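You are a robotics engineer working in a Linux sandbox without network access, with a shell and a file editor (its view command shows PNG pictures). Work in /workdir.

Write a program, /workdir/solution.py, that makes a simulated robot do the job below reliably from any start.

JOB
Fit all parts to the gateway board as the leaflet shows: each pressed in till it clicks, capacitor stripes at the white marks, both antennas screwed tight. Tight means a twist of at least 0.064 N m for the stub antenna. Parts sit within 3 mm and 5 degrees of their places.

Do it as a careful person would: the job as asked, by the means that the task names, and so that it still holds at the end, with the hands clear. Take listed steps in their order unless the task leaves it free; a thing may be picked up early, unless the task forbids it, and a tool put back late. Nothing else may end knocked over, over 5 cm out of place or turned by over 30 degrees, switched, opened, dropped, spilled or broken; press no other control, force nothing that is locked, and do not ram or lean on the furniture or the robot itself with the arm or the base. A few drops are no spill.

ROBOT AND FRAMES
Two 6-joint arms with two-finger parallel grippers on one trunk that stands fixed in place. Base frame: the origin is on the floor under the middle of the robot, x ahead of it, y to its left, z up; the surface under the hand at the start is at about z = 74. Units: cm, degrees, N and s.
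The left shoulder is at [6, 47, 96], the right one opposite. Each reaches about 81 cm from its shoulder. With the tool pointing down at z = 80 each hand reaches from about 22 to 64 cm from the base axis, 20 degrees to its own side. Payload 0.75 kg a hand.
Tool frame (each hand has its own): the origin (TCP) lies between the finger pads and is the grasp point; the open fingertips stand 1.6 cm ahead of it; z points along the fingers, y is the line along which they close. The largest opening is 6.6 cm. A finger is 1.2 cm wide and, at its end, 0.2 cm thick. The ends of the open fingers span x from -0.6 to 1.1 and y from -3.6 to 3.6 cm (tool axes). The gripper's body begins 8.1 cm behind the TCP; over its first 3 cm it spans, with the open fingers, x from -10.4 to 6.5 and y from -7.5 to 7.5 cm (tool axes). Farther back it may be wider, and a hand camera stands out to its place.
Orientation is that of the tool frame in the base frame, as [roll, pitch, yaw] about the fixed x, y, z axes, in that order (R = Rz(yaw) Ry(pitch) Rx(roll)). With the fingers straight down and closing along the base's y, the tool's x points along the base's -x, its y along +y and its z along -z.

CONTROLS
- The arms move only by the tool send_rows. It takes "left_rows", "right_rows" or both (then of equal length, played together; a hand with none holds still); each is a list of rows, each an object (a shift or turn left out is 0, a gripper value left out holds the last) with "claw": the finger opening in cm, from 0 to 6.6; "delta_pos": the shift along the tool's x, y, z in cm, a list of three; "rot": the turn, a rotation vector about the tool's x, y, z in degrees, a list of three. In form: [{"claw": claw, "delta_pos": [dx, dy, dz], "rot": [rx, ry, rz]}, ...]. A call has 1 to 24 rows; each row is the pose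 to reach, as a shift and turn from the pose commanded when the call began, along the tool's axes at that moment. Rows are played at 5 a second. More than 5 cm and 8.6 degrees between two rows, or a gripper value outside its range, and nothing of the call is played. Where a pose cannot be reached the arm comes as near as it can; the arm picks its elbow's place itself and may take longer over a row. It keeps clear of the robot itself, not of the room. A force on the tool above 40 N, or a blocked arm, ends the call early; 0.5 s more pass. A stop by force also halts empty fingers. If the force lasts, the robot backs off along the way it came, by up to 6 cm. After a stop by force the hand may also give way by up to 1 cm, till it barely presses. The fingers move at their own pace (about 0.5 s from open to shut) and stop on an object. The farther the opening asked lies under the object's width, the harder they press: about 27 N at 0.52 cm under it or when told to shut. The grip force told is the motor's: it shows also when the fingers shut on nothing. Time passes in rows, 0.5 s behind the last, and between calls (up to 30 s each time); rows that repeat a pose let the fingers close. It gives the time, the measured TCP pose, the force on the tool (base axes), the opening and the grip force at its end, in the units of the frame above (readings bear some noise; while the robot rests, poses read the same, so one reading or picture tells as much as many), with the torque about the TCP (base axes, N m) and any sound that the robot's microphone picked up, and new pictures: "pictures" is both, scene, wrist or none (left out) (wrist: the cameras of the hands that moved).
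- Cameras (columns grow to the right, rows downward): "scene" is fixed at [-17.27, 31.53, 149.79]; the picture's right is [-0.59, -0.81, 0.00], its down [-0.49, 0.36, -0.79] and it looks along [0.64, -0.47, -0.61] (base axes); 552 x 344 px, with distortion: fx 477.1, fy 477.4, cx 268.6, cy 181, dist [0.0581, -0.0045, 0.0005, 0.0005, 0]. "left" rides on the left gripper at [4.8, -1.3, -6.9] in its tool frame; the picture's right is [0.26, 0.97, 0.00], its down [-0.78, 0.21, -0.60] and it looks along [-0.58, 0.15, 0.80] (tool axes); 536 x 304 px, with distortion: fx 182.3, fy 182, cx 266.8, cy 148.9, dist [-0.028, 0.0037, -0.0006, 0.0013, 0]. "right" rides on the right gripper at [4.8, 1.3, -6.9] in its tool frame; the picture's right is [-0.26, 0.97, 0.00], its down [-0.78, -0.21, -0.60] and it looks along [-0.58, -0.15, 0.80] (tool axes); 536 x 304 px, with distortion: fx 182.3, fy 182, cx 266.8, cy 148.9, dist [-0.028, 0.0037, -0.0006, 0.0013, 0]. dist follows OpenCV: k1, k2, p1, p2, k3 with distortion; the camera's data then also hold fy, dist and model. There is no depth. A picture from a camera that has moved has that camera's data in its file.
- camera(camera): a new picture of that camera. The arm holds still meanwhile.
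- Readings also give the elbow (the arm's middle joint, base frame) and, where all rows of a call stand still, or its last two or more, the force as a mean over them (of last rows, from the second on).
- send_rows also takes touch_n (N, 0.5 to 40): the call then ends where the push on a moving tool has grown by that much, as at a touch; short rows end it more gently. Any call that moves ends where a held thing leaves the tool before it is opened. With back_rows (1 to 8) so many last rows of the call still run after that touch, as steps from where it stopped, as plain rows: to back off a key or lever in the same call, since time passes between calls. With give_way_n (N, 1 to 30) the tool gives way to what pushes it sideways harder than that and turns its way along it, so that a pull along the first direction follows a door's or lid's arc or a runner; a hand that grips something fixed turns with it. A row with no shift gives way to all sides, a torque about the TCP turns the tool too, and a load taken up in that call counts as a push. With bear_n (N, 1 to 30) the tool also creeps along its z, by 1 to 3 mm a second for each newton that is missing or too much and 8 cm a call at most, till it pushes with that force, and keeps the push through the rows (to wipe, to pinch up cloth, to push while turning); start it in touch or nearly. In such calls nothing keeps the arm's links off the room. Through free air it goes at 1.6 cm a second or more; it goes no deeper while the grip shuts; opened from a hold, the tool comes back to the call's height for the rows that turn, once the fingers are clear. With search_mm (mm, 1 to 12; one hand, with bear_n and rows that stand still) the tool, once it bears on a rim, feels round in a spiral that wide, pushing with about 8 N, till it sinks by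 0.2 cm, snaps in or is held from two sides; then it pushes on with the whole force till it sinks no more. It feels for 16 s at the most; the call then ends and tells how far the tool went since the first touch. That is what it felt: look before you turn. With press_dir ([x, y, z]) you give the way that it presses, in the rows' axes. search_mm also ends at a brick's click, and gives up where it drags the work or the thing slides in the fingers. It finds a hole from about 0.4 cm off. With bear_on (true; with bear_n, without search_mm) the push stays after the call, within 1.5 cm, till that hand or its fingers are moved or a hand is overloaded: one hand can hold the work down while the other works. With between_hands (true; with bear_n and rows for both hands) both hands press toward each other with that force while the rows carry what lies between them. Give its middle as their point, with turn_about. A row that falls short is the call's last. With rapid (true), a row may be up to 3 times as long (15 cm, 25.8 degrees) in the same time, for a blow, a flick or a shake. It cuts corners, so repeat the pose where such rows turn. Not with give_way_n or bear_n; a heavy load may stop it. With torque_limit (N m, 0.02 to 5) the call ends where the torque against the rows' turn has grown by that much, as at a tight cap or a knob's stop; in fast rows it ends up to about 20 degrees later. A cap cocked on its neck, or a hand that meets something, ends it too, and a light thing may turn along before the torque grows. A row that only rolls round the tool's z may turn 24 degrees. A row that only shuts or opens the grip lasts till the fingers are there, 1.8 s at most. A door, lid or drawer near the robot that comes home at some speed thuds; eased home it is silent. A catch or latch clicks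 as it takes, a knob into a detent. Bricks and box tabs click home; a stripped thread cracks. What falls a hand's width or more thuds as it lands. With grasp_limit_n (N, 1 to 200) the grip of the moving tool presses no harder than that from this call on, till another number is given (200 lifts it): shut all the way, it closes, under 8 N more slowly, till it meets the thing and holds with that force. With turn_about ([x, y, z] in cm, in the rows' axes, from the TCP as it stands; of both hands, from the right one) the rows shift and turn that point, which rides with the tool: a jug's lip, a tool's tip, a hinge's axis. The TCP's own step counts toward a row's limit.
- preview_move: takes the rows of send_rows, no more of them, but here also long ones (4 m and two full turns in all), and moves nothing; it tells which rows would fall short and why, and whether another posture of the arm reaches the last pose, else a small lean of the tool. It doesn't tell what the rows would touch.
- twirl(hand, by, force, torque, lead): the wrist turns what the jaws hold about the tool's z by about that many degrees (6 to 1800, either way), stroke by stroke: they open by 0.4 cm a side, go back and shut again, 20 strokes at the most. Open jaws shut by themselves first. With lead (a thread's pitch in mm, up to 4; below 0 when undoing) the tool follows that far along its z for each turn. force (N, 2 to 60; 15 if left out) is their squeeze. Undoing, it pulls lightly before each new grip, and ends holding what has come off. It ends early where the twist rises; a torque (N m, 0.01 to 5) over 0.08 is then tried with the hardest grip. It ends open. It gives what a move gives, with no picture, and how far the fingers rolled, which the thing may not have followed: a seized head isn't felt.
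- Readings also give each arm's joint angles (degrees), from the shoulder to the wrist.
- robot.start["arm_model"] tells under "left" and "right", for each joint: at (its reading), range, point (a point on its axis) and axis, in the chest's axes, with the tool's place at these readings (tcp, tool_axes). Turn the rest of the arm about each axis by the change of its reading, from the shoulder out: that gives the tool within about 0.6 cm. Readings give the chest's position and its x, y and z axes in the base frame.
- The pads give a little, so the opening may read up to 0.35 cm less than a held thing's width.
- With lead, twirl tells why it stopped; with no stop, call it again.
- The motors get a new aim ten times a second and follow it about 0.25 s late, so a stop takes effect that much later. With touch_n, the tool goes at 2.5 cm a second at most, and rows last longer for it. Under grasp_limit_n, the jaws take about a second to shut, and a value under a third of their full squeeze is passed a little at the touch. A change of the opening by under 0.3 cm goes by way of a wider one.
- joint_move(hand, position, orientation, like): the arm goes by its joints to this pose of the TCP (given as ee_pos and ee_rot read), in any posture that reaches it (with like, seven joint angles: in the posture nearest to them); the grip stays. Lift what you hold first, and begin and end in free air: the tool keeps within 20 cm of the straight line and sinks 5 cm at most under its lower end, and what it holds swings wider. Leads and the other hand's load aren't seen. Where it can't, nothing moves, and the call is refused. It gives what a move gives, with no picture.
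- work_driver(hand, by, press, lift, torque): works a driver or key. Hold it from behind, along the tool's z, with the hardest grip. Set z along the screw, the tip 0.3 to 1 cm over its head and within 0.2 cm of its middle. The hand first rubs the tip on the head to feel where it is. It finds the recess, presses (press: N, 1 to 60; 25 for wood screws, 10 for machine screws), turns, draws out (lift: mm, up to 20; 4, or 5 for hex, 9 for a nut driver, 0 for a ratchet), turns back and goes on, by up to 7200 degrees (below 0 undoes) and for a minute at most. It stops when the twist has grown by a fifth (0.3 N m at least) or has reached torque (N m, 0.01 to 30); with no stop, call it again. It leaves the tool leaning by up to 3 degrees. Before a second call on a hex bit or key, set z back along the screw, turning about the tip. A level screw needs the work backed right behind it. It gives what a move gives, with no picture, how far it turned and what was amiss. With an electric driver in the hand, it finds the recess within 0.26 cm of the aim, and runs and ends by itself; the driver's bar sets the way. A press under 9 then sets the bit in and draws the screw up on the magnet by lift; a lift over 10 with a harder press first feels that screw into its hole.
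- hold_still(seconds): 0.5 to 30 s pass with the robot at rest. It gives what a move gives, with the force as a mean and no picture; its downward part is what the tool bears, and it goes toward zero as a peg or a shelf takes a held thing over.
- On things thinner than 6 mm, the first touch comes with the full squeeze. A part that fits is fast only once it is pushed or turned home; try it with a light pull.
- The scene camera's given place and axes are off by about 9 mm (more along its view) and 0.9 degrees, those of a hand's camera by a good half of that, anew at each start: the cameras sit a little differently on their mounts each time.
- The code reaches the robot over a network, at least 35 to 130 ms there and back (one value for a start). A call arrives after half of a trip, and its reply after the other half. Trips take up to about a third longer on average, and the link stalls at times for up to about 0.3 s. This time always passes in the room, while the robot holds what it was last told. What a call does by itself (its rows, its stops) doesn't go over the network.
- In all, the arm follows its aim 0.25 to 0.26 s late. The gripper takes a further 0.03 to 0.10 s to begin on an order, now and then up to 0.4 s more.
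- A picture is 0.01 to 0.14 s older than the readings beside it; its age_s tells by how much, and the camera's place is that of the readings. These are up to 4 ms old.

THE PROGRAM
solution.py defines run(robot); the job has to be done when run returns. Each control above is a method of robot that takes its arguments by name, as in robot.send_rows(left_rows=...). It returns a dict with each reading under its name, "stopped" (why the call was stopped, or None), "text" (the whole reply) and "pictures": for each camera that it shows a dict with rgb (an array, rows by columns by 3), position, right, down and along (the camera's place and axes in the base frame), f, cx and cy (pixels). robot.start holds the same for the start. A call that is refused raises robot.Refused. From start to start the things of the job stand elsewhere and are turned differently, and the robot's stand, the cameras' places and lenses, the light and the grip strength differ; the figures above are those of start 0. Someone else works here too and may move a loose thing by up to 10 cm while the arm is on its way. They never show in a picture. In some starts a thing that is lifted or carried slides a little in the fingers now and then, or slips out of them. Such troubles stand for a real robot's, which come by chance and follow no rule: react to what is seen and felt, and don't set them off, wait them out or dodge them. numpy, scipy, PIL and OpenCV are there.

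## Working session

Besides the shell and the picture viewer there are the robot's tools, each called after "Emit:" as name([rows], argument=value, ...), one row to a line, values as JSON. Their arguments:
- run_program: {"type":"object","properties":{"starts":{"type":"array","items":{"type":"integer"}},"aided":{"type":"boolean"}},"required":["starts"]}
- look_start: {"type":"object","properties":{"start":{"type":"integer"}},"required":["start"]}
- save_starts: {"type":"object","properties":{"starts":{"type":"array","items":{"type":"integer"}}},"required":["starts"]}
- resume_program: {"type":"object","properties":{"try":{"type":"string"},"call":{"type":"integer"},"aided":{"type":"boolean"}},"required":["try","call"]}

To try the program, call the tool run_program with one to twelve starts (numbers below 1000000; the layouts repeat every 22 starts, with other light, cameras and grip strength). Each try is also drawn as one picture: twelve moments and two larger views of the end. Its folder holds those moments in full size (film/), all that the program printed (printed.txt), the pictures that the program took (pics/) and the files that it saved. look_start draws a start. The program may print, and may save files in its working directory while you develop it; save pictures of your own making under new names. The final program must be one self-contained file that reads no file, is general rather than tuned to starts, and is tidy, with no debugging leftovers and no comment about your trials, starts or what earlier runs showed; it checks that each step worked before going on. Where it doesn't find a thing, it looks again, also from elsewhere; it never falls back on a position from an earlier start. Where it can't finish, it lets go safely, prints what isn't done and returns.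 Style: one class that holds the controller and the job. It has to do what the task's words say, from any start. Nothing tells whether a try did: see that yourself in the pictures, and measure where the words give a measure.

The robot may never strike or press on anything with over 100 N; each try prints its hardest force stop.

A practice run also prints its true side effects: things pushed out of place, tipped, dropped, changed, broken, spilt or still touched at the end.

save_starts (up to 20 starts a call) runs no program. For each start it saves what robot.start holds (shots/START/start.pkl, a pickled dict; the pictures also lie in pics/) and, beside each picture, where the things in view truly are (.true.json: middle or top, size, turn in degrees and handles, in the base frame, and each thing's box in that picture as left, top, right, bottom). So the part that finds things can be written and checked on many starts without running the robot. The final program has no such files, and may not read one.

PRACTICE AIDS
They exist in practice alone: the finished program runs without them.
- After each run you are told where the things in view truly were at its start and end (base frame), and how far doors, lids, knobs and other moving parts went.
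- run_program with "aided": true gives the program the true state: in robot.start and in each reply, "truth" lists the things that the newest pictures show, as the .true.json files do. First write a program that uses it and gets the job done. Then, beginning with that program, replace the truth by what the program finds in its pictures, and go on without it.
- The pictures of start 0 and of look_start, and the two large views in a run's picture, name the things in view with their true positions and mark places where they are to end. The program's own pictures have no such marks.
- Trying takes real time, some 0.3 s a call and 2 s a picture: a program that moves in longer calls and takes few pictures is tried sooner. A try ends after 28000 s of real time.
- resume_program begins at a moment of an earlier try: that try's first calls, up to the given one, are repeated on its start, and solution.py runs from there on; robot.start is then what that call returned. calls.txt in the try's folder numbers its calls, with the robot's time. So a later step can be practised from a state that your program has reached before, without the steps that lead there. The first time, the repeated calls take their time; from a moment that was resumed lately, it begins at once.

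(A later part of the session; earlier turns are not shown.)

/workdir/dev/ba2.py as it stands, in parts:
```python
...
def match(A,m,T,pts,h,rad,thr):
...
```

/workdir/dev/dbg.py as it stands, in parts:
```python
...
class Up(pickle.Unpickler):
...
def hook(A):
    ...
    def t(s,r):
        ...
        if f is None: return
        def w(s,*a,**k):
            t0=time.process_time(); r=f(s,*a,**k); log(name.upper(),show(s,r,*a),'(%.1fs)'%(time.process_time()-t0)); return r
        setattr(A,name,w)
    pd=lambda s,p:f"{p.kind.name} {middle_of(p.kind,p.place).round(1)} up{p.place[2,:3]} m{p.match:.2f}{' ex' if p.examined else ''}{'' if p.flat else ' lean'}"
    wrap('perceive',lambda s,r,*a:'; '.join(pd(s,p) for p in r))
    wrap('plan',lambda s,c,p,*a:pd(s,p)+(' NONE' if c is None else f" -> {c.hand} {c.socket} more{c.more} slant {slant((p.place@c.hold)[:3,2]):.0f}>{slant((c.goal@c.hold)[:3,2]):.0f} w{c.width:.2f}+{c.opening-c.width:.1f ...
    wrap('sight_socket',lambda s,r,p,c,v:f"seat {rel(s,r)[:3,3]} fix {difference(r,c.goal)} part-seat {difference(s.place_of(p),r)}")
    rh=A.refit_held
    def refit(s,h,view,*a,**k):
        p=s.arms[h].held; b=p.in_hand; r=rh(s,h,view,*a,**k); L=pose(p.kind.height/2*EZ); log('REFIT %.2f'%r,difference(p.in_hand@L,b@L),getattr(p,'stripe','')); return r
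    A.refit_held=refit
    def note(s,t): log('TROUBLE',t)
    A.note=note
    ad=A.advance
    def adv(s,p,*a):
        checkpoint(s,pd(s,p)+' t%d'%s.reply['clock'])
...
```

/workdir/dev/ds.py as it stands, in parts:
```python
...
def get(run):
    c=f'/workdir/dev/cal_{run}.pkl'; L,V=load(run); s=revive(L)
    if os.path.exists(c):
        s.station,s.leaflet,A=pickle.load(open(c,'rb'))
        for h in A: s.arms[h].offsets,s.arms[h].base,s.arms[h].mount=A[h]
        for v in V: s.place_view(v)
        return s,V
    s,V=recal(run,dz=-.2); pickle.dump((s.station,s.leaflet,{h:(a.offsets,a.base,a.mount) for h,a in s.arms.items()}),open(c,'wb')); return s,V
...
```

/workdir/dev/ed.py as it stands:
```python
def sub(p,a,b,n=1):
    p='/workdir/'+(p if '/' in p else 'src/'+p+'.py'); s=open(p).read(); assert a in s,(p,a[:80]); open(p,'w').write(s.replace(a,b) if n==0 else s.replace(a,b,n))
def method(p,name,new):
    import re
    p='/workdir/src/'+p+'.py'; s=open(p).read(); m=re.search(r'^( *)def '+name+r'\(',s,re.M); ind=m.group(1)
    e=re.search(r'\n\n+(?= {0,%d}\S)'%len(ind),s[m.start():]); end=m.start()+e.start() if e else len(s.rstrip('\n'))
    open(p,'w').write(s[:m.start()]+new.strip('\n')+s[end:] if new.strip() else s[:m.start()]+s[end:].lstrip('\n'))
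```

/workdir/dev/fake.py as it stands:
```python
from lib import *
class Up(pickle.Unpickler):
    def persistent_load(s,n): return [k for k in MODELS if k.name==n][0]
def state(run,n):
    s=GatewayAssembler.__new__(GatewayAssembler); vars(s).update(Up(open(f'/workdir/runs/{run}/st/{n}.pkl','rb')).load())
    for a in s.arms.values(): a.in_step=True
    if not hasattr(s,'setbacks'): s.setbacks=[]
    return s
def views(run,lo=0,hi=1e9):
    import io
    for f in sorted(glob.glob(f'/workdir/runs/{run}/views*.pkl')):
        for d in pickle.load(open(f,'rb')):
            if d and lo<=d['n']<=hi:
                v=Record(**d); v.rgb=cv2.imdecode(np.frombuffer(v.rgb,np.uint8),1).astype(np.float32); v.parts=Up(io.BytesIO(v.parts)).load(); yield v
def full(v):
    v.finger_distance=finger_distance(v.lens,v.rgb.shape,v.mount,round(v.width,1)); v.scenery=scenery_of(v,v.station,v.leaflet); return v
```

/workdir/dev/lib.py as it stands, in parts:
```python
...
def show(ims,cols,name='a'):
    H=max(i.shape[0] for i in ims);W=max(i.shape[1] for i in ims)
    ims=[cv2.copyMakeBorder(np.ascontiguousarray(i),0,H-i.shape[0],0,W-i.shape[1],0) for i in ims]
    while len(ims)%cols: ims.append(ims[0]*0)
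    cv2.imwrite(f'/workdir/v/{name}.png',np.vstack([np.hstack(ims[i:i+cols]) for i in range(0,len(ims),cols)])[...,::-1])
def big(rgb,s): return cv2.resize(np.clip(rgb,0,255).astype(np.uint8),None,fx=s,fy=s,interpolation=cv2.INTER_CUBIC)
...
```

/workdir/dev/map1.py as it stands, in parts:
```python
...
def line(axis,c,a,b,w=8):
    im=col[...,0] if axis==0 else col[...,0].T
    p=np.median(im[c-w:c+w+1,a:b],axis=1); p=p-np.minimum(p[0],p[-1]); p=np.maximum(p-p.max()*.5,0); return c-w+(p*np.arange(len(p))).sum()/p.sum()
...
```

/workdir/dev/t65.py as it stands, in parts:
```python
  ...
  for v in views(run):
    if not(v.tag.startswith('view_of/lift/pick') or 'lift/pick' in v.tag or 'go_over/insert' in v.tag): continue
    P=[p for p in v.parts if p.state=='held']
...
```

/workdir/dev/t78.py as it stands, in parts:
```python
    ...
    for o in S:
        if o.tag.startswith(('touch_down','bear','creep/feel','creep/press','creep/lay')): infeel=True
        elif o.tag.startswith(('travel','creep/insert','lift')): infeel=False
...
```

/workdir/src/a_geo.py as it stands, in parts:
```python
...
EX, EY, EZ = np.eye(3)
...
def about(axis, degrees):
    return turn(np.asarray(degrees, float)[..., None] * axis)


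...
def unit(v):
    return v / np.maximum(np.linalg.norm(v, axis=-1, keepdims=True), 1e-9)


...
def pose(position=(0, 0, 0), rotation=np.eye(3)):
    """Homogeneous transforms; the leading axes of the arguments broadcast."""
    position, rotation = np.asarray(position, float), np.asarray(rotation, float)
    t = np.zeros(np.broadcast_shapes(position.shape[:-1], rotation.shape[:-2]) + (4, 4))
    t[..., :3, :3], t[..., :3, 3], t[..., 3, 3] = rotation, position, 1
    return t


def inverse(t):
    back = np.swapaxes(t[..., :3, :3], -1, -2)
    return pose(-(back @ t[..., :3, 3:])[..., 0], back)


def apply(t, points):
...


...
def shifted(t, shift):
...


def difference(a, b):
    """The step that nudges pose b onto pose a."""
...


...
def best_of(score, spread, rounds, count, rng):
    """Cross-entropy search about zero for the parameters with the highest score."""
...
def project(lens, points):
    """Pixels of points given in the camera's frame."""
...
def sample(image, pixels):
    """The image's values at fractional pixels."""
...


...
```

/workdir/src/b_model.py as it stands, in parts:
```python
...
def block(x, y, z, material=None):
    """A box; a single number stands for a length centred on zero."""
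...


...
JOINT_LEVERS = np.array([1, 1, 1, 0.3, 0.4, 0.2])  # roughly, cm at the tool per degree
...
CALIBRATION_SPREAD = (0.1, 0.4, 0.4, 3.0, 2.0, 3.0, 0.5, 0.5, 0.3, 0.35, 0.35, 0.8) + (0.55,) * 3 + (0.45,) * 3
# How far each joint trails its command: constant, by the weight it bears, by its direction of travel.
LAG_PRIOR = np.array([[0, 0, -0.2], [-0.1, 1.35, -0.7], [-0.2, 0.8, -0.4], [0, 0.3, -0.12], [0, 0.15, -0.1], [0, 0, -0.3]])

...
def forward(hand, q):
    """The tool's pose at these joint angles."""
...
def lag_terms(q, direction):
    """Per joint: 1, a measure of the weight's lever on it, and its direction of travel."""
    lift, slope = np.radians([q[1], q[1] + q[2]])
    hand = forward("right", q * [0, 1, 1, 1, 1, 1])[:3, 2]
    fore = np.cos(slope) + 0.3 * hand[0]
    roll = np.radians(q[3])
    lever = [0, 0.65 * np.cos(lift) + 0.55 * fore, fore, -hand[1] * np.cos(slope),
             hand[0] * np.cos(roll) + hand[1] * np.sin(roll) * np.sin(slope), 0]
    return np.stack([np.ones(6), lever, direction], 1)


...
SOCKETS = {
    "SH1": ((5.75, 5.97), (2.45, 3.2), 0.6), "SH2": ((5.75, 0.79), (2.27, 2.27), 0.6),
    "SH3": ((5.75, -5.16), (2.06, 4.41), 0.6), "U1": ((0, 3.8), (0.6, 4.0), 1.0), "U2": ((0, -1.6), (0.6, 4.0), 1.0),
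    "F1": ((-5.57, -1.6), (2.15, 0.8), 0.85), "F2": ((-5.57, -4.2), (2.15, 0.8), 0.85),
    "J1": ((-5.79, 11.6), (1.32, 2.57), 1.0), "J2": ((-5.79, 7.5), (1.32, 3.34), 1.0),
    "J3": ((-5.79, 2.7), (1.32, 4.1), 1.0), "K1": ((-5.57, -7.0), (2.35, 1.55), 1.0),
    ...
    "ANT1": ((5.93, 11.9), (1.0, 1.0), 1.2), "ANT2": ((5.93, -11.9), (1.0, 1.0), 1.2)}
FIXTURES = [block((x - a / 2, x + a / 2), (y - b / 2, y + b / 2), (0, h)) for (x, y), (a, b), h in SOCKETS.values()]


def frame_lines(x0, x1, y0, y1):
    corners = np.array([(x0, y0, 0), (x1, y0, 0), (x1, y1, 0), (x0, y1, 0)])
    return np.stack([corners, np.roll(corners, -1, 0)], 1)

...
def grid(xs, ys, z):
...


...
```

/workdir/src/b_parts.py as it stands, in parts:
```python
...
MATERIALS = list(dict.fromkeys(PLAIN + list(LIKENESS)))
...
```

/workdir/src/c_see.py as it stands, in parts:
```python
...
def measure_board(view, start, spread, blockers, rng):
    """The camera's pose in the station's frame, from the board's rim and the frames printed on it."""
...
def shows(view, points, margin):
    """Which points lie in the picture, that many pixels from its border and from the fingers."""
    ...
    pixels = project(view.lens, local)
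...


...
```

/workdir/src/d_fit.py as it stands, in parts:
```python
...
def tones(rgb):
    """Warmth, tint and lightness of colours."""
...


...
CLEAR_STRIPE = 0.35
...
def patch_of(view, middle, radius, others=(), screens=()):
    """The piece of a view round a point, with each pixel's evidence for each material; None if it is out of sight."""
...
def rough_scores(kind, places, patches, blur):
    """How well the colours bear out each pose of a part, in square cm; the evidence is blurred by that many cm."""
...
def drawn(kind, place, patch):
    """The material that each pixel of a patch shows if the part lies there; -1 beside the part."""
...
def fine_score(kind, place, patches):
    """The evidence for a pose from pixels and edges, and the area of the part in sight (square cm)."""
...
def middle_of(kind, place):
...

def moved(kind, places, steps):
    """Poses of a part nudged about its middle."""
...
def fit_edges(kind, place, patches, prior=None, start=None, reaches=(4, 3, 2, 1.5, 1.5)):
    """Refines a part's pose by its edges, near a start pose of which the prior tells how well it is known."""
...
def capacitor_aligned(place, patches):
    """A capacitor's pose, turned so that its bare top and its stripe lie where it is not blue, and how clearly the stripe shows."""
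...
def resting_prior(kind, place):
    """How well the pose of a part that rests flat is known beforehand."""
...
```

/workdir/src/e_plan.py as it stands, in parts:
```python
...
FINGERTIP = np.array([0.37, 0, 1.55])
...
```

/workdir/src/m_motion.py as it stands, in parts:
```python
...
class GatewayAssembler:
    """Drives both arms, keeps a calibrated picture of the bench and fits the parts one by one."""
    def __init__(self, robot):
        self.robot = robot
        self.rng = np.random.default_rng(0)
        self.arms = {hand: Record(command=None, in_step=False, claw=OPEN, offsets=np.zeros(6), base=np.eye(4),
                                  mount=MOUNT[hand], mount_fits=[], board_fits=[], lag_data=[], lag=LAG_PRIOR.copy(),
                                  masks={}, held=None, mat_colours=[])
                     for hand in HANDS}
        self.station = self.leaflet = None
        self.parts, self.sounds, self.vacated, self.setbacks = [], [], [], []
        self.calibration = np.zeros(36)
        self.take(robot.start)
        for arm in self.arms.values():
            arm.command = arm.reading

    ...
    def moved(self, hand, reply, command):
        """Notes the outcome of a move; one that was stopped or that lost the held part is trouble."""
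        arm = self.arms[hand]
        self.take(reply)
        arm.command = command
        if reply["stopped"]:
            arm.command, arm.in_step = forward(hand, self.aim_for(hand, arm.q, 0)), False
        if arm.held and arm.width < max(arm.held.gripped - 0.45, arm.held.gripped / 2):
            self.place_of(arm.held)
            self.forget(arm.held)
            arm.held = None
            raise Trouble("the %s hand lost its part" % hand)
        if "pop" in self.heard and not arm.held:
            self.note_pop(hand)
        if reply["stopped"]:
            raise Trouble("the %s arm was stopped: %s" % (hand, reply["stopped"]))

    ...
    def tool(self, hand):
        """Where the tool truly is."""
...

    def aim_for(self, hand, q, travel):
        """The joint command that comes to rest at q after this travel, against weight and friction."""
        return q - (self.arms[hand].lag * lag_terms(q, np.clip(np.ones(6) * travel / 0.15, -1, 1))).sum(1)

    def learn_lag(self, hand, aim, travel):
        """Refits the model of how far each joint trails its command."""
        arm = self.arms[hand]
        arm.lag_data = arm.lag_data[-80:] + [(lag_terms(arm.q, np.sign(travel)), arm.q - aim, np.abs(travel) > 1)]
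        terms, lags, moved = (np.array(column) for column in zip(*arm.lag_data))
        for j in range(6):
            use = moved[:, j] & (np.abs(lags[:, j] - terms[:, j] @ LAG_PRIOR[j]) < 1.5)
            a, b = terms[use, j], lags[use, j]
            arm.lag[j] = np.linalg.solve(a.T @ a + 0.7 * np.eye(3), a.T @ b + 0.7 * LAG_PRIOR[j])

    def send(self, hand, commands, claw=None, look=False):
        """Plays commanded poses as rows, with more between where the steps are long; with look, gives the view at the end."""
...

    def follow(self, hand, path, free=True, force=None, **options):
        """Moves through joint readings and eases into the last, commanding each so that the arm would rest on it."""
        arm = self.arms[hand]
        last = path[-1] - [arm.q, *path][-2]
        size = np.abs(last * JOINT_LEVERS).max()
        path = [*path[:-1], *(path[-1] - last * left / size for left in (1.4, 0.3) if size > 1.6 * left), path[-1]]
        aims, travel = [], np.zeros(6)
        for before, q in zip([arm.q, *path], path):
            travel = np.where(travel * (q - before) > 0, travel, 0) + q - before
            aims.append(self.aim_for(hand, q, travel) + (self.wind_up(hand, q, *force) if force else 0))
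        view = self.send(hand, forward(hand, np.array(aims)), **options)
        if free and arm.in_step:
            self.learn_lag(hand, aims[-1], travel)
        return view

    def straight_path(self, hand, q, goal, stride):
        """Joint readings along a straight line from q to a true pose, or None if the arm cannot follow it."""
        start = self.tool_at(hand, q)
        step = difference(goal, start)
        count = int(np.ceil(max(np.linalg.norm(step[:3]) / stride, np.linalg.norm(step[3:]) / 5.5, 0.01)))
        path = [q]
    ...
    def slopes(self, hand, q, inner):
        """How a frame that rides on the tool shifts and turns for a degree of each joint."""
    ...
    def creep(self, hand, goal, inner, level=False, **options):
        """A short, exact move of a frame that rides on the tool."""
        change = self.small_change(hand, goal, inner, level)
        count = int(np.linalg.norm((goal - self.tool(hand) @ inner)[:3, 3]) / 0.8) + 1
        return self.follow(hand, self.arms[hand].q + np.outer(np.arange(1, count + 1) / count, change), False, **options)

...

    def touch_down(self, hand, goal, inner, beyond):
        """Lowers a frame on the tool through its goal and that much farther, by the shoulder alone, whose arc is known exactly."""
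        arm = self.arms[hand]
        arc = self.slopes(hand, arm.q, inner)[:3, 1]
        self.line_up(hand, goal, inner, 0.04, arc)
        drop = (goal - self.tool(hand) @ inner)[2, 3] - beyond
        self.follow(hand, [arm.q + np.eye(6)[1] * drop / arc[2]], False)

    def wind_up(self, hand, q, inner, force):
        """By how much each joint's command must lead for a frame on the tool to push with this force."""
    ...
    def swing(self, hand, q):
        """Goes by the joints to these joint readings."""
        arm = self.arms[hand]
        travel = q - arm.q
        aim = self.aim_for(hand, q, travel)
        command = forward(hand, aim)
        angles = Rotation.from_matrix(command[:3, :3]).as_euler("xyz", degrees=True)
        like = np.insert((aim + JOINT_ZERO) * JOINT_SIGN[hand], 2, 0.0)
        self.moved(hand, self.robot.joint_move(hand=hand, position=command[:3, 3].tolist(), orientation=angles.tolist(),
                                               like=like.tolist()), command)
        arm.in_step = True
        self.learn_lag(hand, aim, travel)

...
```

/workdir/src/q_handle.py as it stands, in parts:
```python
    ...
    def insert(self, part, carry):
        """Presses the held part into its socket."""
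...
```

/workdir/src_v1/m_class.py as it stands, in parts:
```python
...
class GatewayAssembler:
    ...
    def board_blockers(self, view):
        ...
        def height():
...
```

```bash
cd /workdir; cp -r src src_v2; cat > /tmp/e1.py <<'EOF'
import sys; sys.path.insert(0,'/workdir/dev')
from ed import *
sub('b_model','''# How far each joint trails its command: constant, by the weight it bears, by its direction of travel.
LAG_PRIOR = np.array([[0, 0, -0.2], [-0.1, 1.35, -0.7], [-0.2, 0.8, -0.4], [0, 0.3, -0.12], [0, 0.15, -0.1], [0, 0, -0.3]])''',
'''# How far each joint trails its command: constant, by the weight it bears, by its direction of travel, by both.
LAG_PRIOR = np.array([[0, 0, -0.23, 0], [-0.2, 1.5, -0.07, -0.7], [0.1, 0.4, -0.47, 0.2], [0, 0.55, -0.1, 0],
                      [0.05, 0.2, -0.03, 0], [0, 0, -0.22, 0]])''')
sub('b_model','''its direction of travel."""''','''its direction of travel, and the product of these."""''')
sub('b_model','''np.stack([np.ones(6), lever, direction], 1)''','''np.stack([np.ones(6), lever, direction, np.abs(lever) * direction], 1)''')
sub('b_model','''for (x, y), (a, b), h in SOCKETS.values()]
''','''for (x, y), (a, b), h in SOCKETS.values()]
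# The plugs' headers have a wall at the back, of this height.
HEADER_WALL = 1.6
FIXTURES += [block((x + 0.5, x + a / 2), (y - b / 2 + 0.1, y + b / 2 - 0.1), (0, HEADER_WALL))
             for (x, y), (a, b), _ in map(SOCKETS.get, ("J1", "J2", "J3"))]
''')
sub('m_motion','''masks={}, held=None''','''trim=np.zeros(6), masks={}, held=None''')
sub('m_motion','''            arm.command, arm.in_step = forward''','''            arm.trim = np.zeros(6)
            arm.command, arm.in_step = forward''')
method('m_motion','aim_for','''
    def aim_for(self, hand, q, travel):
        """The joint command that comes to rest at q after this travel, against weight and friction."""
        arm = self.arms[hand]
        return q + arm.trim - (arm.lag * lag_terms(q, np.clip(np.ones(6) * travel / 0.15, -1, 1))).sum(1)
''')
sub('m_motion','0.7 * np.eye(3), a.T @ b + 0.7 * LAG_PRIOR[j])','2 * np.eye(4), a.T @ b + 2 * LAG_PRIOR[j])')
method('m_motion','follow','''
    def follow(self, hand, path, free=True, force=None, **options):
        """Moves through joint readings and eases into the last; what it misses that by in free air trims later commands."""
        arm = self.arms[hand]
        last = path[-1] - [arm.q, *path][-2]
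        size = np.abs(last * JOINT_LEVERS).max()
        path = [*path[:-1], *(path[-1] - last * left / size for left in (1.4, 0.3) if size > 1.6 * left), path[-1]]
        length = np.linalg.norm(np.diff([arm.q, *path], axis=0) * JOINT_LEVERS, axis=1).sum()
        arm.trim = arm.trim * np.exp(-length / 4)
        aims, travel = [], np.zeros(6)
        for before, q in zip([arm.q, *path], path):
            travel = np.where(travel * (q - before) > 0, travel, 0) + q - before
            aims.append(self.aim_for(hand, q, travel) + (self.wind_up(hand, q, *force) if force else 0))
        view = self.send(hand, forward(hand, np.array(aims)), **options)
        if free and arm.in_step and length > 2:
            self.learn_lag(hand, aims[-1], travel)
        if free:
            arm.trim = np.clip(arm.trim + (0.4 if length > 2 else 0.7) * (path[-1] - arm.q), -0.6, 0.6)
        return view
''')
sub('m_motion','''change), False, **options)''','''change), **options)''')
method('m_motion','line_up','''
    def line_up(self, hand, goal, inner, tolerance, way=EZ, **options):
        """Brings a frame that rides on the tool onto the line that runs this way through its goal, at the height that it has."""
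        for attempt in range(4):
            error = (goal - self.tool(hand) @ inner)[:3, 3]
            drop = way * error[2] / way[2]
            if np.linalg.norm(error - drop) < tolerance * (1 + attempt / 3):
                break
            self.creep(hand, shifted(goal, -drop), inner, level=np.linalg.norm(error - drop) < 0.35, **options)

    def dip(self, hand, inner, height, **options):
        """Takes a frame on the tool up or down to a height by the shoulder alone, whose arc is known exactly."""
        q, rise = self.arms[hand].q, height - (self.tool(hand) @ inner)[2, 3]
        return self.follow(hand, [q + np.eye(6)[1] * rise / self.slopes(hand, q, inner)[2, 1]], **options)

    def hop(self, hand, inner, height):
        """Lifts a frame on the tool off what it touches, to at least this height."""
        for more in (0.1, 0.2, 0.35, 0.5):
            if (self.tool(hand) @ inner)[2, 3] < height:
                self.dip(hand, inner, height + more, free=False)
''')
method('m_motion','touch_down','''
    def touch_down(self, hand, goal, inner, beyond):
        """Lowers a frame on the tool through its goal and that much farther."""
        self.line_up(hand, goal, inner, 0.035, self.slopes(hand, self.arms[hand].q, inner)[:3, 1])
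        self.dip(hand, inner, goal[2, 3] - beyond, free=False)
''')
sub('m_motion','''        travel = q - arm.q
        aim =''','''        travel, arm.trim = q - arm.q, np.zeros(6)
        aim =''')
EOF
python /tmp/e1.py; cat dev/lib.py | head -20
cat > dev/t79.py <<'EOF'
from fake import *
np.set_printoptions(precision=2,suppress=True,linewidth=200)
import sys
def refit(kind,in_hand,v):
    place=v.tool@in_hand; axes=np.kron(np.eye(2),v.tool[:3,:3]); prior=axes@np.diag(1/np.square([.15,.01,.15,.1,3,.1]))@axes.T
    P=[patch_of(v,middle_of(kind,place),3.2)]; f=fit_edges(kind,place,P,prior)[0]
    (o,m),(n,_)=(fine_score(kind,s,P) for s in (place,f)); L=pose(kind.height/2*EZ)
    return inverse(v.tool)@f,difference(inverse(v.tool)@f@L,in_hand@L)[[0,2,4]],o/max(m,.1),(n-o)/max(m,.1)
for run in sys.argv[1:]:
    cur=None; line=''
    for v in views(run,0,800):
        h=[p for p in v.parts if p.state=='held']
        if not h: continue
        p=h[0]; full(v)
        if 'lift/pick' in v.tag:
            print(line[:230]); cur,d,o,g=refit(p.kind,p.in_hand,v); line=f'{v.n} {p.kind.name[:9]} {d} m{o:.1f}+{g:.2f} ::'
        elif cur is not None:
            _,d,o,g=refit(p.kind,cur,v); line+=f' {d[0]:.2f} {d[1]:.2f} {d[2]:.0f} +{g:.2f}|'
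    print(line[:230])
EOF
cd dev; python t79.py 021_start0 021_start2 2>&1 | cut -c1-190 | sed 's/  */ /g; s/0\././g'
```

```text
import os,glob; os.environ['OPENBLAS_NUM_THREADS']='1'
exec(''.join(open(f).read() for f in sorted(glob.glob('/workdir/src/[a-y]_*.py'))))
import pickle,json,time
from scipy.optimize import least_squares
np.set_printoptions(precision=3,suppress=True,linewidth=170)
def show(ims,cols,name='a'):
    H=max(i.shape[0] for i in ims);W=max(i.shape[1] for i in ims)
    ims=[cv2.copyMakeBorder(np.ascontiguousarray(i),0,H-i.shape[0],0,W-i.shape[1],0) for i in ims]
    while len(ims)%cols: ims.append(ims[0]*0)
    cv2.imwrite(f'/workdir/v/{name}.png',np.vstack([np.hstack(ims[i:i+cols]) for i in range(0,len(ims),cols)])[...,::-1])
def big(rgb,s): return cv2.resize(np.clip(rgb,0,255).astype(np.uint8),None,fx=s,fy=s,interpolation=cv2.INTER_CUBIC)
def dots(im,uv,s,c=(255,0,0),r=1,o=(0,0)):
    for u in np.reshape(uv,(-1,2)): cv2.circle(im,tuple((((u-o+.5)*s-.5)*16).round().astype(int).tolist()),int(r*16),c,-1,cv2.LINE_AA,4)
def wire(im,lens,T,body,s,c=(255,0,0),o=(0,0),vis=True):
    eye=inverse(T)[:3,3]; f=body.planes[:,:3]@eye+body.planes[:,3]>0
    for (a,b),sd in zip(body.lines,body.sides):
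        if vis and not f[sd].any(): continue
        if f[sd].all() and body.planes[sd[0],:3]@body.planes[sd[1],:3]>.9: continue
        P=apply(T,np.linspace(a,b,12)); P=P[(P[:,2]>.5)&(np.abs(P[:,:2]).max(1)<2.5*P[:,2])]
        if len(P)>1: cv2.polylines(im,[(((project(lens,P)-o+.5)*s-.5)*16).round().astype(np.int32)],False,c,1,cv2.LINE_AA,4)

54 small can [-.05 .04 1.82] m.9+.19 :: -.01 .02 -4 +.30| .03 -.03 -3 +.28|
78 long can [.02 .08 2.02] m.4+.20 :: -.01 .02 1 +.02|
92 long can [ .02 -.07 -.51] m1.1+.06 :: .03 -.03 -0 +.02| .04 -.04 -0 +.00|
113 medium ca [-.09 .09 2.78] m.5+.02 :: -.09 .13 -8 +.10|
131 medium ca [.02 .02 .98] m.5+.07 :: .01 -.04 -1 +.03| -.15 .19 -8 +.14|
155 heat sink [ .01 -.06 .42] m1.0+.03 :: -.01 .06 -1 +.02| -.00 .06 -1 +.05|
185 heat sink [-.06 .01 -.1 ] m.6+.09 :: -.00 -.01 -1 +.01| -.01 -.01 -1 +.02|
207 red fuse [-.2 .09 1.19] m.5+.47 :: -.03 .06 -1 +.04|
222 red fuse [ .14 -.06 1.98] m-.4+.32 :: -.04 .02 1 +.05|
245 blue fuse [ .01 .01 -.03] m.5+-.00 :: .03 -.00 -0 +.01|
262 blue fuse [ .11 -.04 1.84] m.8+.41 :: .05 .08 1 +.13| -.01 -.03 1 +.03|
302 red fuse [-.02 -.01 7.42] m.3+.71 :: .02 -.00 -2 +.13| .03 -.03 -1 +.00|
337 3-way plu [-.07 .05 -.19] m1.0+.15 :: -.03 .08 0 +.05| -.00 -.18 1 +-.02|
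363 4-way plu [-.05 .08 1.57] m1.2+.07 :: -.00 .05 2 +.01|
378 5-way plu [ .09 -.01 5.47] m1.0+.16 :: .02 .03 1 +.09| .01 .03 1 +.08| -.03 .04 -1 +.02| .02 -.02 0 +.00| -.09 -.03 -4 +.03| -.01 -.06 -2 +.09| -.07 -.11 -6 +.01
452 4-way plu [-.06 .02 .31] m1.1+.15 :: .03 -.03 1 +.03| .11 .01 5 +.01| .01 -.03 1 +.03| .01 -.02 1 +.03| .01 -.02 1 +.02| .03 -.07 1 +.09| .02 -.08 1 +.06| -.0
620 4-way plu [-.08 .19 4.46] m.9+.11 :: .01 -.01 2 +.02|
637 4-way plu [-.06 .05 -2.48] m1.1+.07 :: .00 .03 -2 +.01|
651 4-way plu [-.05 .1 -.85] m1.2+.02 :: -.02 .04 -0 +.00|
665 4-way plu [-.03 .11 -4.35] m1.1+.07 :: -.02 .01 2 +.04|
679 4-way plu [-.09 .07 -.46] m1.1+.11 :: -.01 .02 -0 +-.00|
694 4-way plu [-.07 .15 -1.4 ] m1.1+.01 :: -.01 .01 0 +.01|
712 4-way plu [-.03 .1 -5. ] m1.1+.05 :: -.02 .01 2 +.03|
754 4-way plu [-.17 .21 -.91] m.9+.13 :: -.03 .08 -0 +-.00|
784 4-way plu [-.04 .05 -3.96] m1.1+.06 :: -.03 .04 2 +-.01|

52 medium ca [-.05 -.01 1.36] m.8+.21 :: -.02 -.01 -1 +.04|
69 medium ca [-.11 .08 .63] m1.0+.10 :: .06 -.08 -2 +.14| .09 -.13 -2 +.16|
93 long can [-.09 .01 -.97] m.7+.44 :: .07 -.13 1 +-.01| .03 -.08 -0 +.04|
118 small can [-.01 -.02 .24] m1.0+.05 :: .04 -.06 -4 +.15| .08 -.14 -3 +.20|
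141 heat sink [ .02 -.05 .19] m.9+-.00 :: -.03 .01 1 +-.00| -.02 -.01 1 +.00|
164 heat sink [-.01 -. .07] m1.0+.01 :: -.01 .04 -0 +.02| -.01 .05 0 +.02|
208 blue fuse [ .04 .04 -.45] m.8+.06 :: -.10 -.00 1 +-.02|
231 blue fuse [-.06 -.02 1.58] m.2+.79 :: -.07 -.04 0 +.38| -.07 -.03 0 +.40|
275 red fuse [-.01 -.03 -.46] m.8+-.02 :: -.01 .02 1 +.02|
293 red fuse [-.09 -.06 -1.08] m-.2+.62 :: .04 -.04 -4 +.21| .05 -.02 -3 +.13|
317 5-way plu [-.05 .06 .85] m1.1+.07 :: -.04 .06 -2 +-.00| .01 -.15 -2 +.02| -.00 -.01 -2 +.02| -.10 .16 0 +.01| -.08 .07 -2 +.00| -.08 .06 -2 +-.01| .01 -.11 -3 +
427 4-way plu [-.04 -.16 -3.07] m.8+.27 :: .06 -.08 1 +.05| .05 -.06 1 +.05| .07 -.10 1 +.09| .05 -.07 0 +.03| .05 -.11 -0 +.07| .07 -.10 1 +.12| .06 -.11 0 +.08| .
497 3-way plu [-.17 .15 -4.95] m1.0+.23 :: .03 .02 3 +.02| .06 .01 4 +.07| .02 .01 2 +.05| .06 -.01 5 +.08| -.01 -.07 -2 +.06| -.01 -.03 -0 +.01| -.01 -.05 -1 +.05| 
562 4-way plu [-.02 -.1 1.2 ] m.6+.13 :: -.01 -.04 -0 +.04|
606 3-way plu [-.09 .2 -.61] m1.0+.06 :: -.04 .08 -0 +.00|
650 4-way plu [-.1 .29 1.66] m.6+.27 :: -.14 .00 -2 +.06| -.13 -.01 -2 +.06| -.10 -.04 -4 +.07| -.12 -.03 -2 +.06| -.07 -.13 -5 +-.02| -.02 -.17 -6 +.03| -.10 -.09
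713 3-way plu [-.11 .07 -1.61] m.5+.13 :: -.03 .10 1 +.06| .02 .08 -1 +.10| .05 .06 0 +.11| -.06 .13 1 +.06| .05 .04 -0 +.13| .02 .06 -1 +.13| .00 -.01 3 +.09| -.0
```

```bash
cd /workdir; grep -n "def best_of" -A14 src/a_geo.py; cat > /tmp/e2.py <<'EOF'
import sys; sys.path.insert(0,'/workdir/dev')
from ed import *
method('q_handle','refit_held','''
    def refit_held(self, hand, view, fresh=False):
        """Checks how a part sits in the hand: closely after a fresh grasp, later only for a clear slip; gives the match."""
        part = self.arms[hand].held
        kind, place, axes = part.kind, view.tool @ part.in_hand, np.kron(np.eye(2), view.tool[:3, :3])
        patches, free = [patch_of(view, middle_of(kind, place), 3.6)], axes[:, [0, 2, 4]].T

        def fitted(start, shift, swing):
            prior = axes @ np.diag(1 / np.square([shift, 0.02, shift, 0.2, swing, 0.2])) @ axes.T
            return fit_edges(kind, start, patches, prior)[0]

        def merit(steps):
            return rough_scores(kind, moved(kind, place, steps @ free), patches, 0.06) - np.square(steps / (2, 2, 50)).sum(1)

        near = fitted(place, *((0.06, 0.5) if part.flat else (0.15, 3)))
        far = fitted(moved(kind, place, best_of(merit, np.array([0.3, 0.3, 8]), 5, 100, self.rng)[0] @ free), 0.15, 3)
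        (old, most), (new, _) = (fine_score(kind, spot, patches) for spot in (near, far))
        slid = new > old + 0.25 * most and np.abs(apply(far, kind.hull.vertices) - apply(near, kind.hull.vertices)).max() > 0.25
        place = far if slid else near if fresh else place
        if kind.name == "capacitor" and (fresh or slid):
            turned, part.stripe = capacitor_aligned(place, patches)
            place = turned if part.stripe > CLEAR_STRIPE else place
        part.in_hand = inverse(view.tool) @ place
        return (new if slid else old) / max(most, 0.1)
''')
EOF
python /tmp/e2.py
cat > dev/t79.py <<'EOF'
from fake import *
np.set_printoptions(precision=2,suppress=True,linewidth=200)
import sys
s=GatewayAssembler.__new__(GatewayAssembler); s.rng=np.random.default_rng(0); n=0
for run in sys.argv[1:]:
    cur=None
    for v in views(run,0,1300):
        h=[p for p in v.parts if p.state=='held']
        if not h: continue
        p=h[0]; full(v); fresh='lift/pick' in v.tag; L=pose(p.kind.height/2*EZ)
        if fresh: cur=p
        if cur is None: continue
        s.arms={v.hand:Record(held=cur)}; b=cur.in_hand; m=s.refit_held(v.hand,v,fresh); d=difference(cur.in_hand@L,b@L); n+=1
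        if (not fresh and np.abs(d).max()>1e-6) or np.abs(d[:3]).max()>.2 or np.abs(d[3:]).max()>5 or (fresh and m<.2): print(run[4:],v.n,p.kind.name[:9],'fresh' if fresh else '',p.flat,d.round(2),'m%.1f'%m,round(getattr(cur,'stripe',0),2))
print(n)
EOF
cd dev; python t79.py 021_start0 021_start2 021_start5 021_start12 2>&1 | sed 's/  */ /g; s/0\././g' | head -50
```

```text
96:def best_of(score, spread, rounds, count, rng):
97-    """Cross-entropy search about zero for the parameters with the highest score."""
98-    mean, cov = np.zeros(len(spread)), np.diag(np.square(spread))
99-    best, top = mean, -np.inf
100-    for _ in range(rounds):
101-        trial = mean + rng.standard_normal((count, len(spread))) @ np.linalg.cholesky(cov).T
102-        trial[0] = best
103-        value = score(trial)
104-        elite = trial[np.argsort(-value)[:max(8, count // 10)]]
105-        best, top = elite[0], value.max()
106-        cov = 0.3 * cov + 0.7 * (elite - mean).T @ (elite - mean) / len(elite)
107-        mean = elite.mean(0)
108-    return best, top
109-
110-
start0 222 red fuse fresh True [ .1 -.02 .02 .02 .06 -.03] m-.1 0
start0 394 5-way plu True [ .48 .01 -.16 .05 17.85 -.03] m.3 0
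start0 438 5-way plu True [ -.42 -.01 -.09 -.02 -17.96 -.01] m.8 0
start2 412 5-way plu True [-2.06 .02 .32 .04 -1.68 . ] m.9 0
start2 794 3-way plu True [-.66 -. -.41 -. 1.33 -.01] m-.0 0
start2 797 3-way plu True [ .54 -. .66 -.01 -13.51 -.01] m1.5 0
start2 1202 capacitor fresh True [ -.59 . -.01 -.22 151.57 97.06] m.9 .49
start2 1221 capacitor fresh True [-.01 .01 -.02 6.43 -.07 -6.3 ] m.7 .84
start5 144 long can True [-.61 -. -.39 -.01 11.26 .01] m.0 0
start5 740 5-way plu fresh True [ .06 .03 .23 -. -.51 .01] m1.3 0
start5 969 capacitor fresh True [-.08 -.03 -.08 -.03 .06 -.03] m.1 .18
start5 1028 capacitor fresh True [ -.11 -.01 -.14 -18.95 -.08 19.24] m.7 .67
start12 239 blue fuse True [-.24 . -.01 .01 13.45 -.01] m.2 0
start12 376 3-way plu True [ .56 . -.23 -.02 14.93 .01] m.9 0
start12 495 4-way plu True [ -.51 . -.29 -.03 -26.17 .08] m.9 0
start12 636 5-way plu fresh False [-.04 -. -.04 -. .06 -.01] m-.6 0
start12 798 5-way plu fresh False [ .66 -.02 -.3 .01 3.58 -. ] m1.1 0
487
```

```bash
cd /workdir; sed -i 's/slid = new > old + 0.25 \* most and/slid = new > max(old + 0.25 * most, 0.45 * most) and/' src/q_handle.py
cat > dev/t80.py <<'EOF'
from fake import *
np.set_printoptions(precision=2,suppress=True,linewidth=200)
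import sys
def marks(kind,place,patch):
    mat=MATERIALS.index('hole' if 'plug' in kind.name else 'print'); pic=drawn(kind,place,patch)
    eye=apply(inverse(place),patch.camera[:3,3])-kind.height/2*EZ; facing=-unit(eye)[0]
    if facing<.2: return None
    pieces=[p for p in kind.pieces if p.material in('hole','print')]
    pts=np.concatenate([p.vertices.mean(0)+grid([0],np.linspace(-.35,.35,5)*np.ptp(p.vertices[:,1]),0)+dz*EZ for p in pieces for dz in(-.1,0,.1)])
    px=project(patch.lens,apply(inverse(patch.camera)@place,pts)); fr=sample(patch.free.astype(np.float32),px)>.99
    if fr.mean()<.5: return None
    light=patch.tones[...,2]; around=cv2.medianBlur(np.clip(light+40,0,255).astype(np.uint8),2*int(.35*patch.scale)+3)-40.
    sp=cv2.GaussianBlur(np.maximum(around-light,0).astype(np.float32),(0,0),.06*patch.scale)
    return facing,sample(sp,px)[fr].mean(),sample(patch.evidence[...,mat]-patch.evidence[...,MATERIALS.index(kind.colour)],px)[fr].mean()
tiles=[];rows=[]
for run in sys.argv[1:]:
    seen=[]
    for v in views(run,0,700):
        if 'lift' in v.tag or 'insert' in v.tag: continue
        for p in v.parts:
            if p.state=='loose' and p.examined and ('plug' in p.kind.name or 'card' in p.kind.name) and p.match>.6:
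                mid=middle_of(p.kind,p.place)
                if np.linalg.norm(mid-v.camera[:3,3])<20 and sum(np.linalg.norm(mid-q)<1 for q in seen)<3:
                    if not hasattr(v,'scenery'): full(v)
                    if not shows(v,mid,12): continue
                    P=patch_of(v,mid,2.2); 
                    if P is None or is_bad(p,P) if 0 else P is None: continue
                    sc,most=fine_score(p.kind,p.place,[P])
                    if sc<.5*most: continue
                    f=fit_edges(p.kind,p.place,[P],resting_prior(p.kind,p.place))[0]
                    for pl in (f,f@pose(rotation=about(EZ,180))):
                        m=marks(p.kind,pl,P)
                        if m:
                            seen.append(mid); t=cv2.resize(big(P.rgb*1.2,1),(120,120),interpolation=cv2.INTER_CUBIC); cv2.putText(t,'%.1f %.0f %.1f'%m,(1,11),0,.42,(255,255,0),1); tiles.append((p.kind.colour,m[1],t))
tiles.sort(key=lambda t:t[:2]); print(len(tiles)); show([t[2] for t in tiles[::len(tiles)//66+1]],11)
EOF
cd dev; python t80.py 021_start0 021_start2 021_start5 021_start12 018_start3 018_start4 018_start9 018_start1
```

```text
45
```

View /workdir/v/a.png

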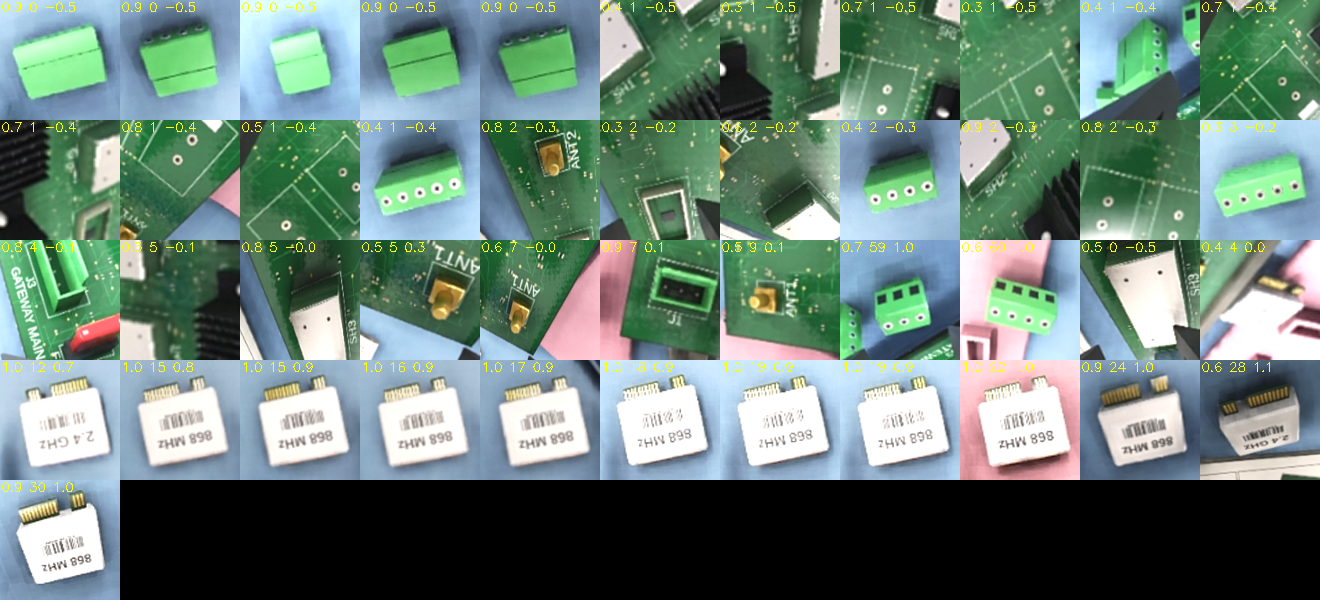

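```bash
cd /workdir; cat > dev/t81.py <<'EOF'
from fake import *
np.set_printoptions(precision=2,suppress=True,linewidth=200)
import sys
for run in sys.argv[1:]:
    s=GatewayAssembler.__new__(GatewayAssembler); s.rng=np.random.default_rng(0); out=[]
    for v in views(run,0,900):
        if 'insert' in v.tag and 'go_over' in v.tag:
            full(v); s.parts=v.parts; s.station=v.station; s.arms={v.hand:Record(held=None)}
            for p in s.parts:
                if p.state=='held': p.place=v.tool@p.in_hand
            c=inverse(v.station)@v.camera; f=measure_board(v,c,(.15,)*3+(.3,)*3,s.board_blockers(v),s.rng); g=measure_board(v,shifted(c,np.array([.4,.3,0])),(.15,)*3+(.3,)*3,s.board_blockers(v),s.rng)
            P=apply(v.tool,FINGERTIP); P=apply(inverse(v.station),P); P[2]=0; d=apply(c@inverse(f.camera),P)-P
            out.append(f'{v.n}:{f.found}/{f.tried}({g.found/max(g.tried,1):.2f}){d}')
    print(run,' '.join(out))
EOF
cd dev; python t81.py 021_start0 021_start2 021_start5 | sed 's/  */ /g; s/0\././g'
```

```text
021_start0 56:97/117(.31)[ .1 -.01 .01] 93:99/105(.17)[ .04 -.03 . ] 132:139/152(.11)[ .04 -.02 -.04] 156:130/155(.25)[ .06 -.03 -.01] 187:67/77(.11)[ .03 -.02 -.05] 264:52/67(.22)[ .06 .01 -.02] 304:97/107(.24)[ .08 .05 -.03] 339:84/89(.08)[.06 .07 .01] 379:71/74(.16)[ .07 .04 -.03] 453:30/99(.81)[.02 .01 .2 ]
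021_start2 70:112/132(.24)[ .04 -.01 -.01] 94:65/72(.29)[-.03 -.04 -.01] 120:118/123(.18)[ .04 -.02 -.03] 143:93/105(.11)[-.01 -.01 -.02] 165:49/98(.18)[-. -.06 .01] 233:113/132(.27)[-.02 -.03 -.01] 295:98/113(.30)[-.02 -.04 -.01] 318:37/39(.42)[-.03 -.01 . ] 428:13/103(.16)[-.04 .1 -.18] 498:9/64(.16)[-.1 -.15 .04] 652:5/46(.41)[ .12 -.23 -.19] 715:20/62(.15)[-.04 -.05 -.15]
021_start5 59:125/135(.15)[ .05 -.06 -.07] 114:119/127(.15)[ .02 -.07 -.04] 144:86/100(.28)[-.04 -.11 -.05] 282:113/119(.09)[ .02 -.05 -.05] 305:65/73(.36)[-.02 -.03 -.1 ] 337:88/98(.14)[ .02 -.11 -.07] 711:71/79(.19)[ . .01 -.04] 741:62/63(.19)[-.01 .02 -.02] 764:67/72(.21)[ .04 .04 -.03] 785:100/107(.29)[-.02 -.02 -.03] 826:54/62(.43)[ .07 -.05 -.02] 866:40/69(.21)[ . -.02 -.07]
```

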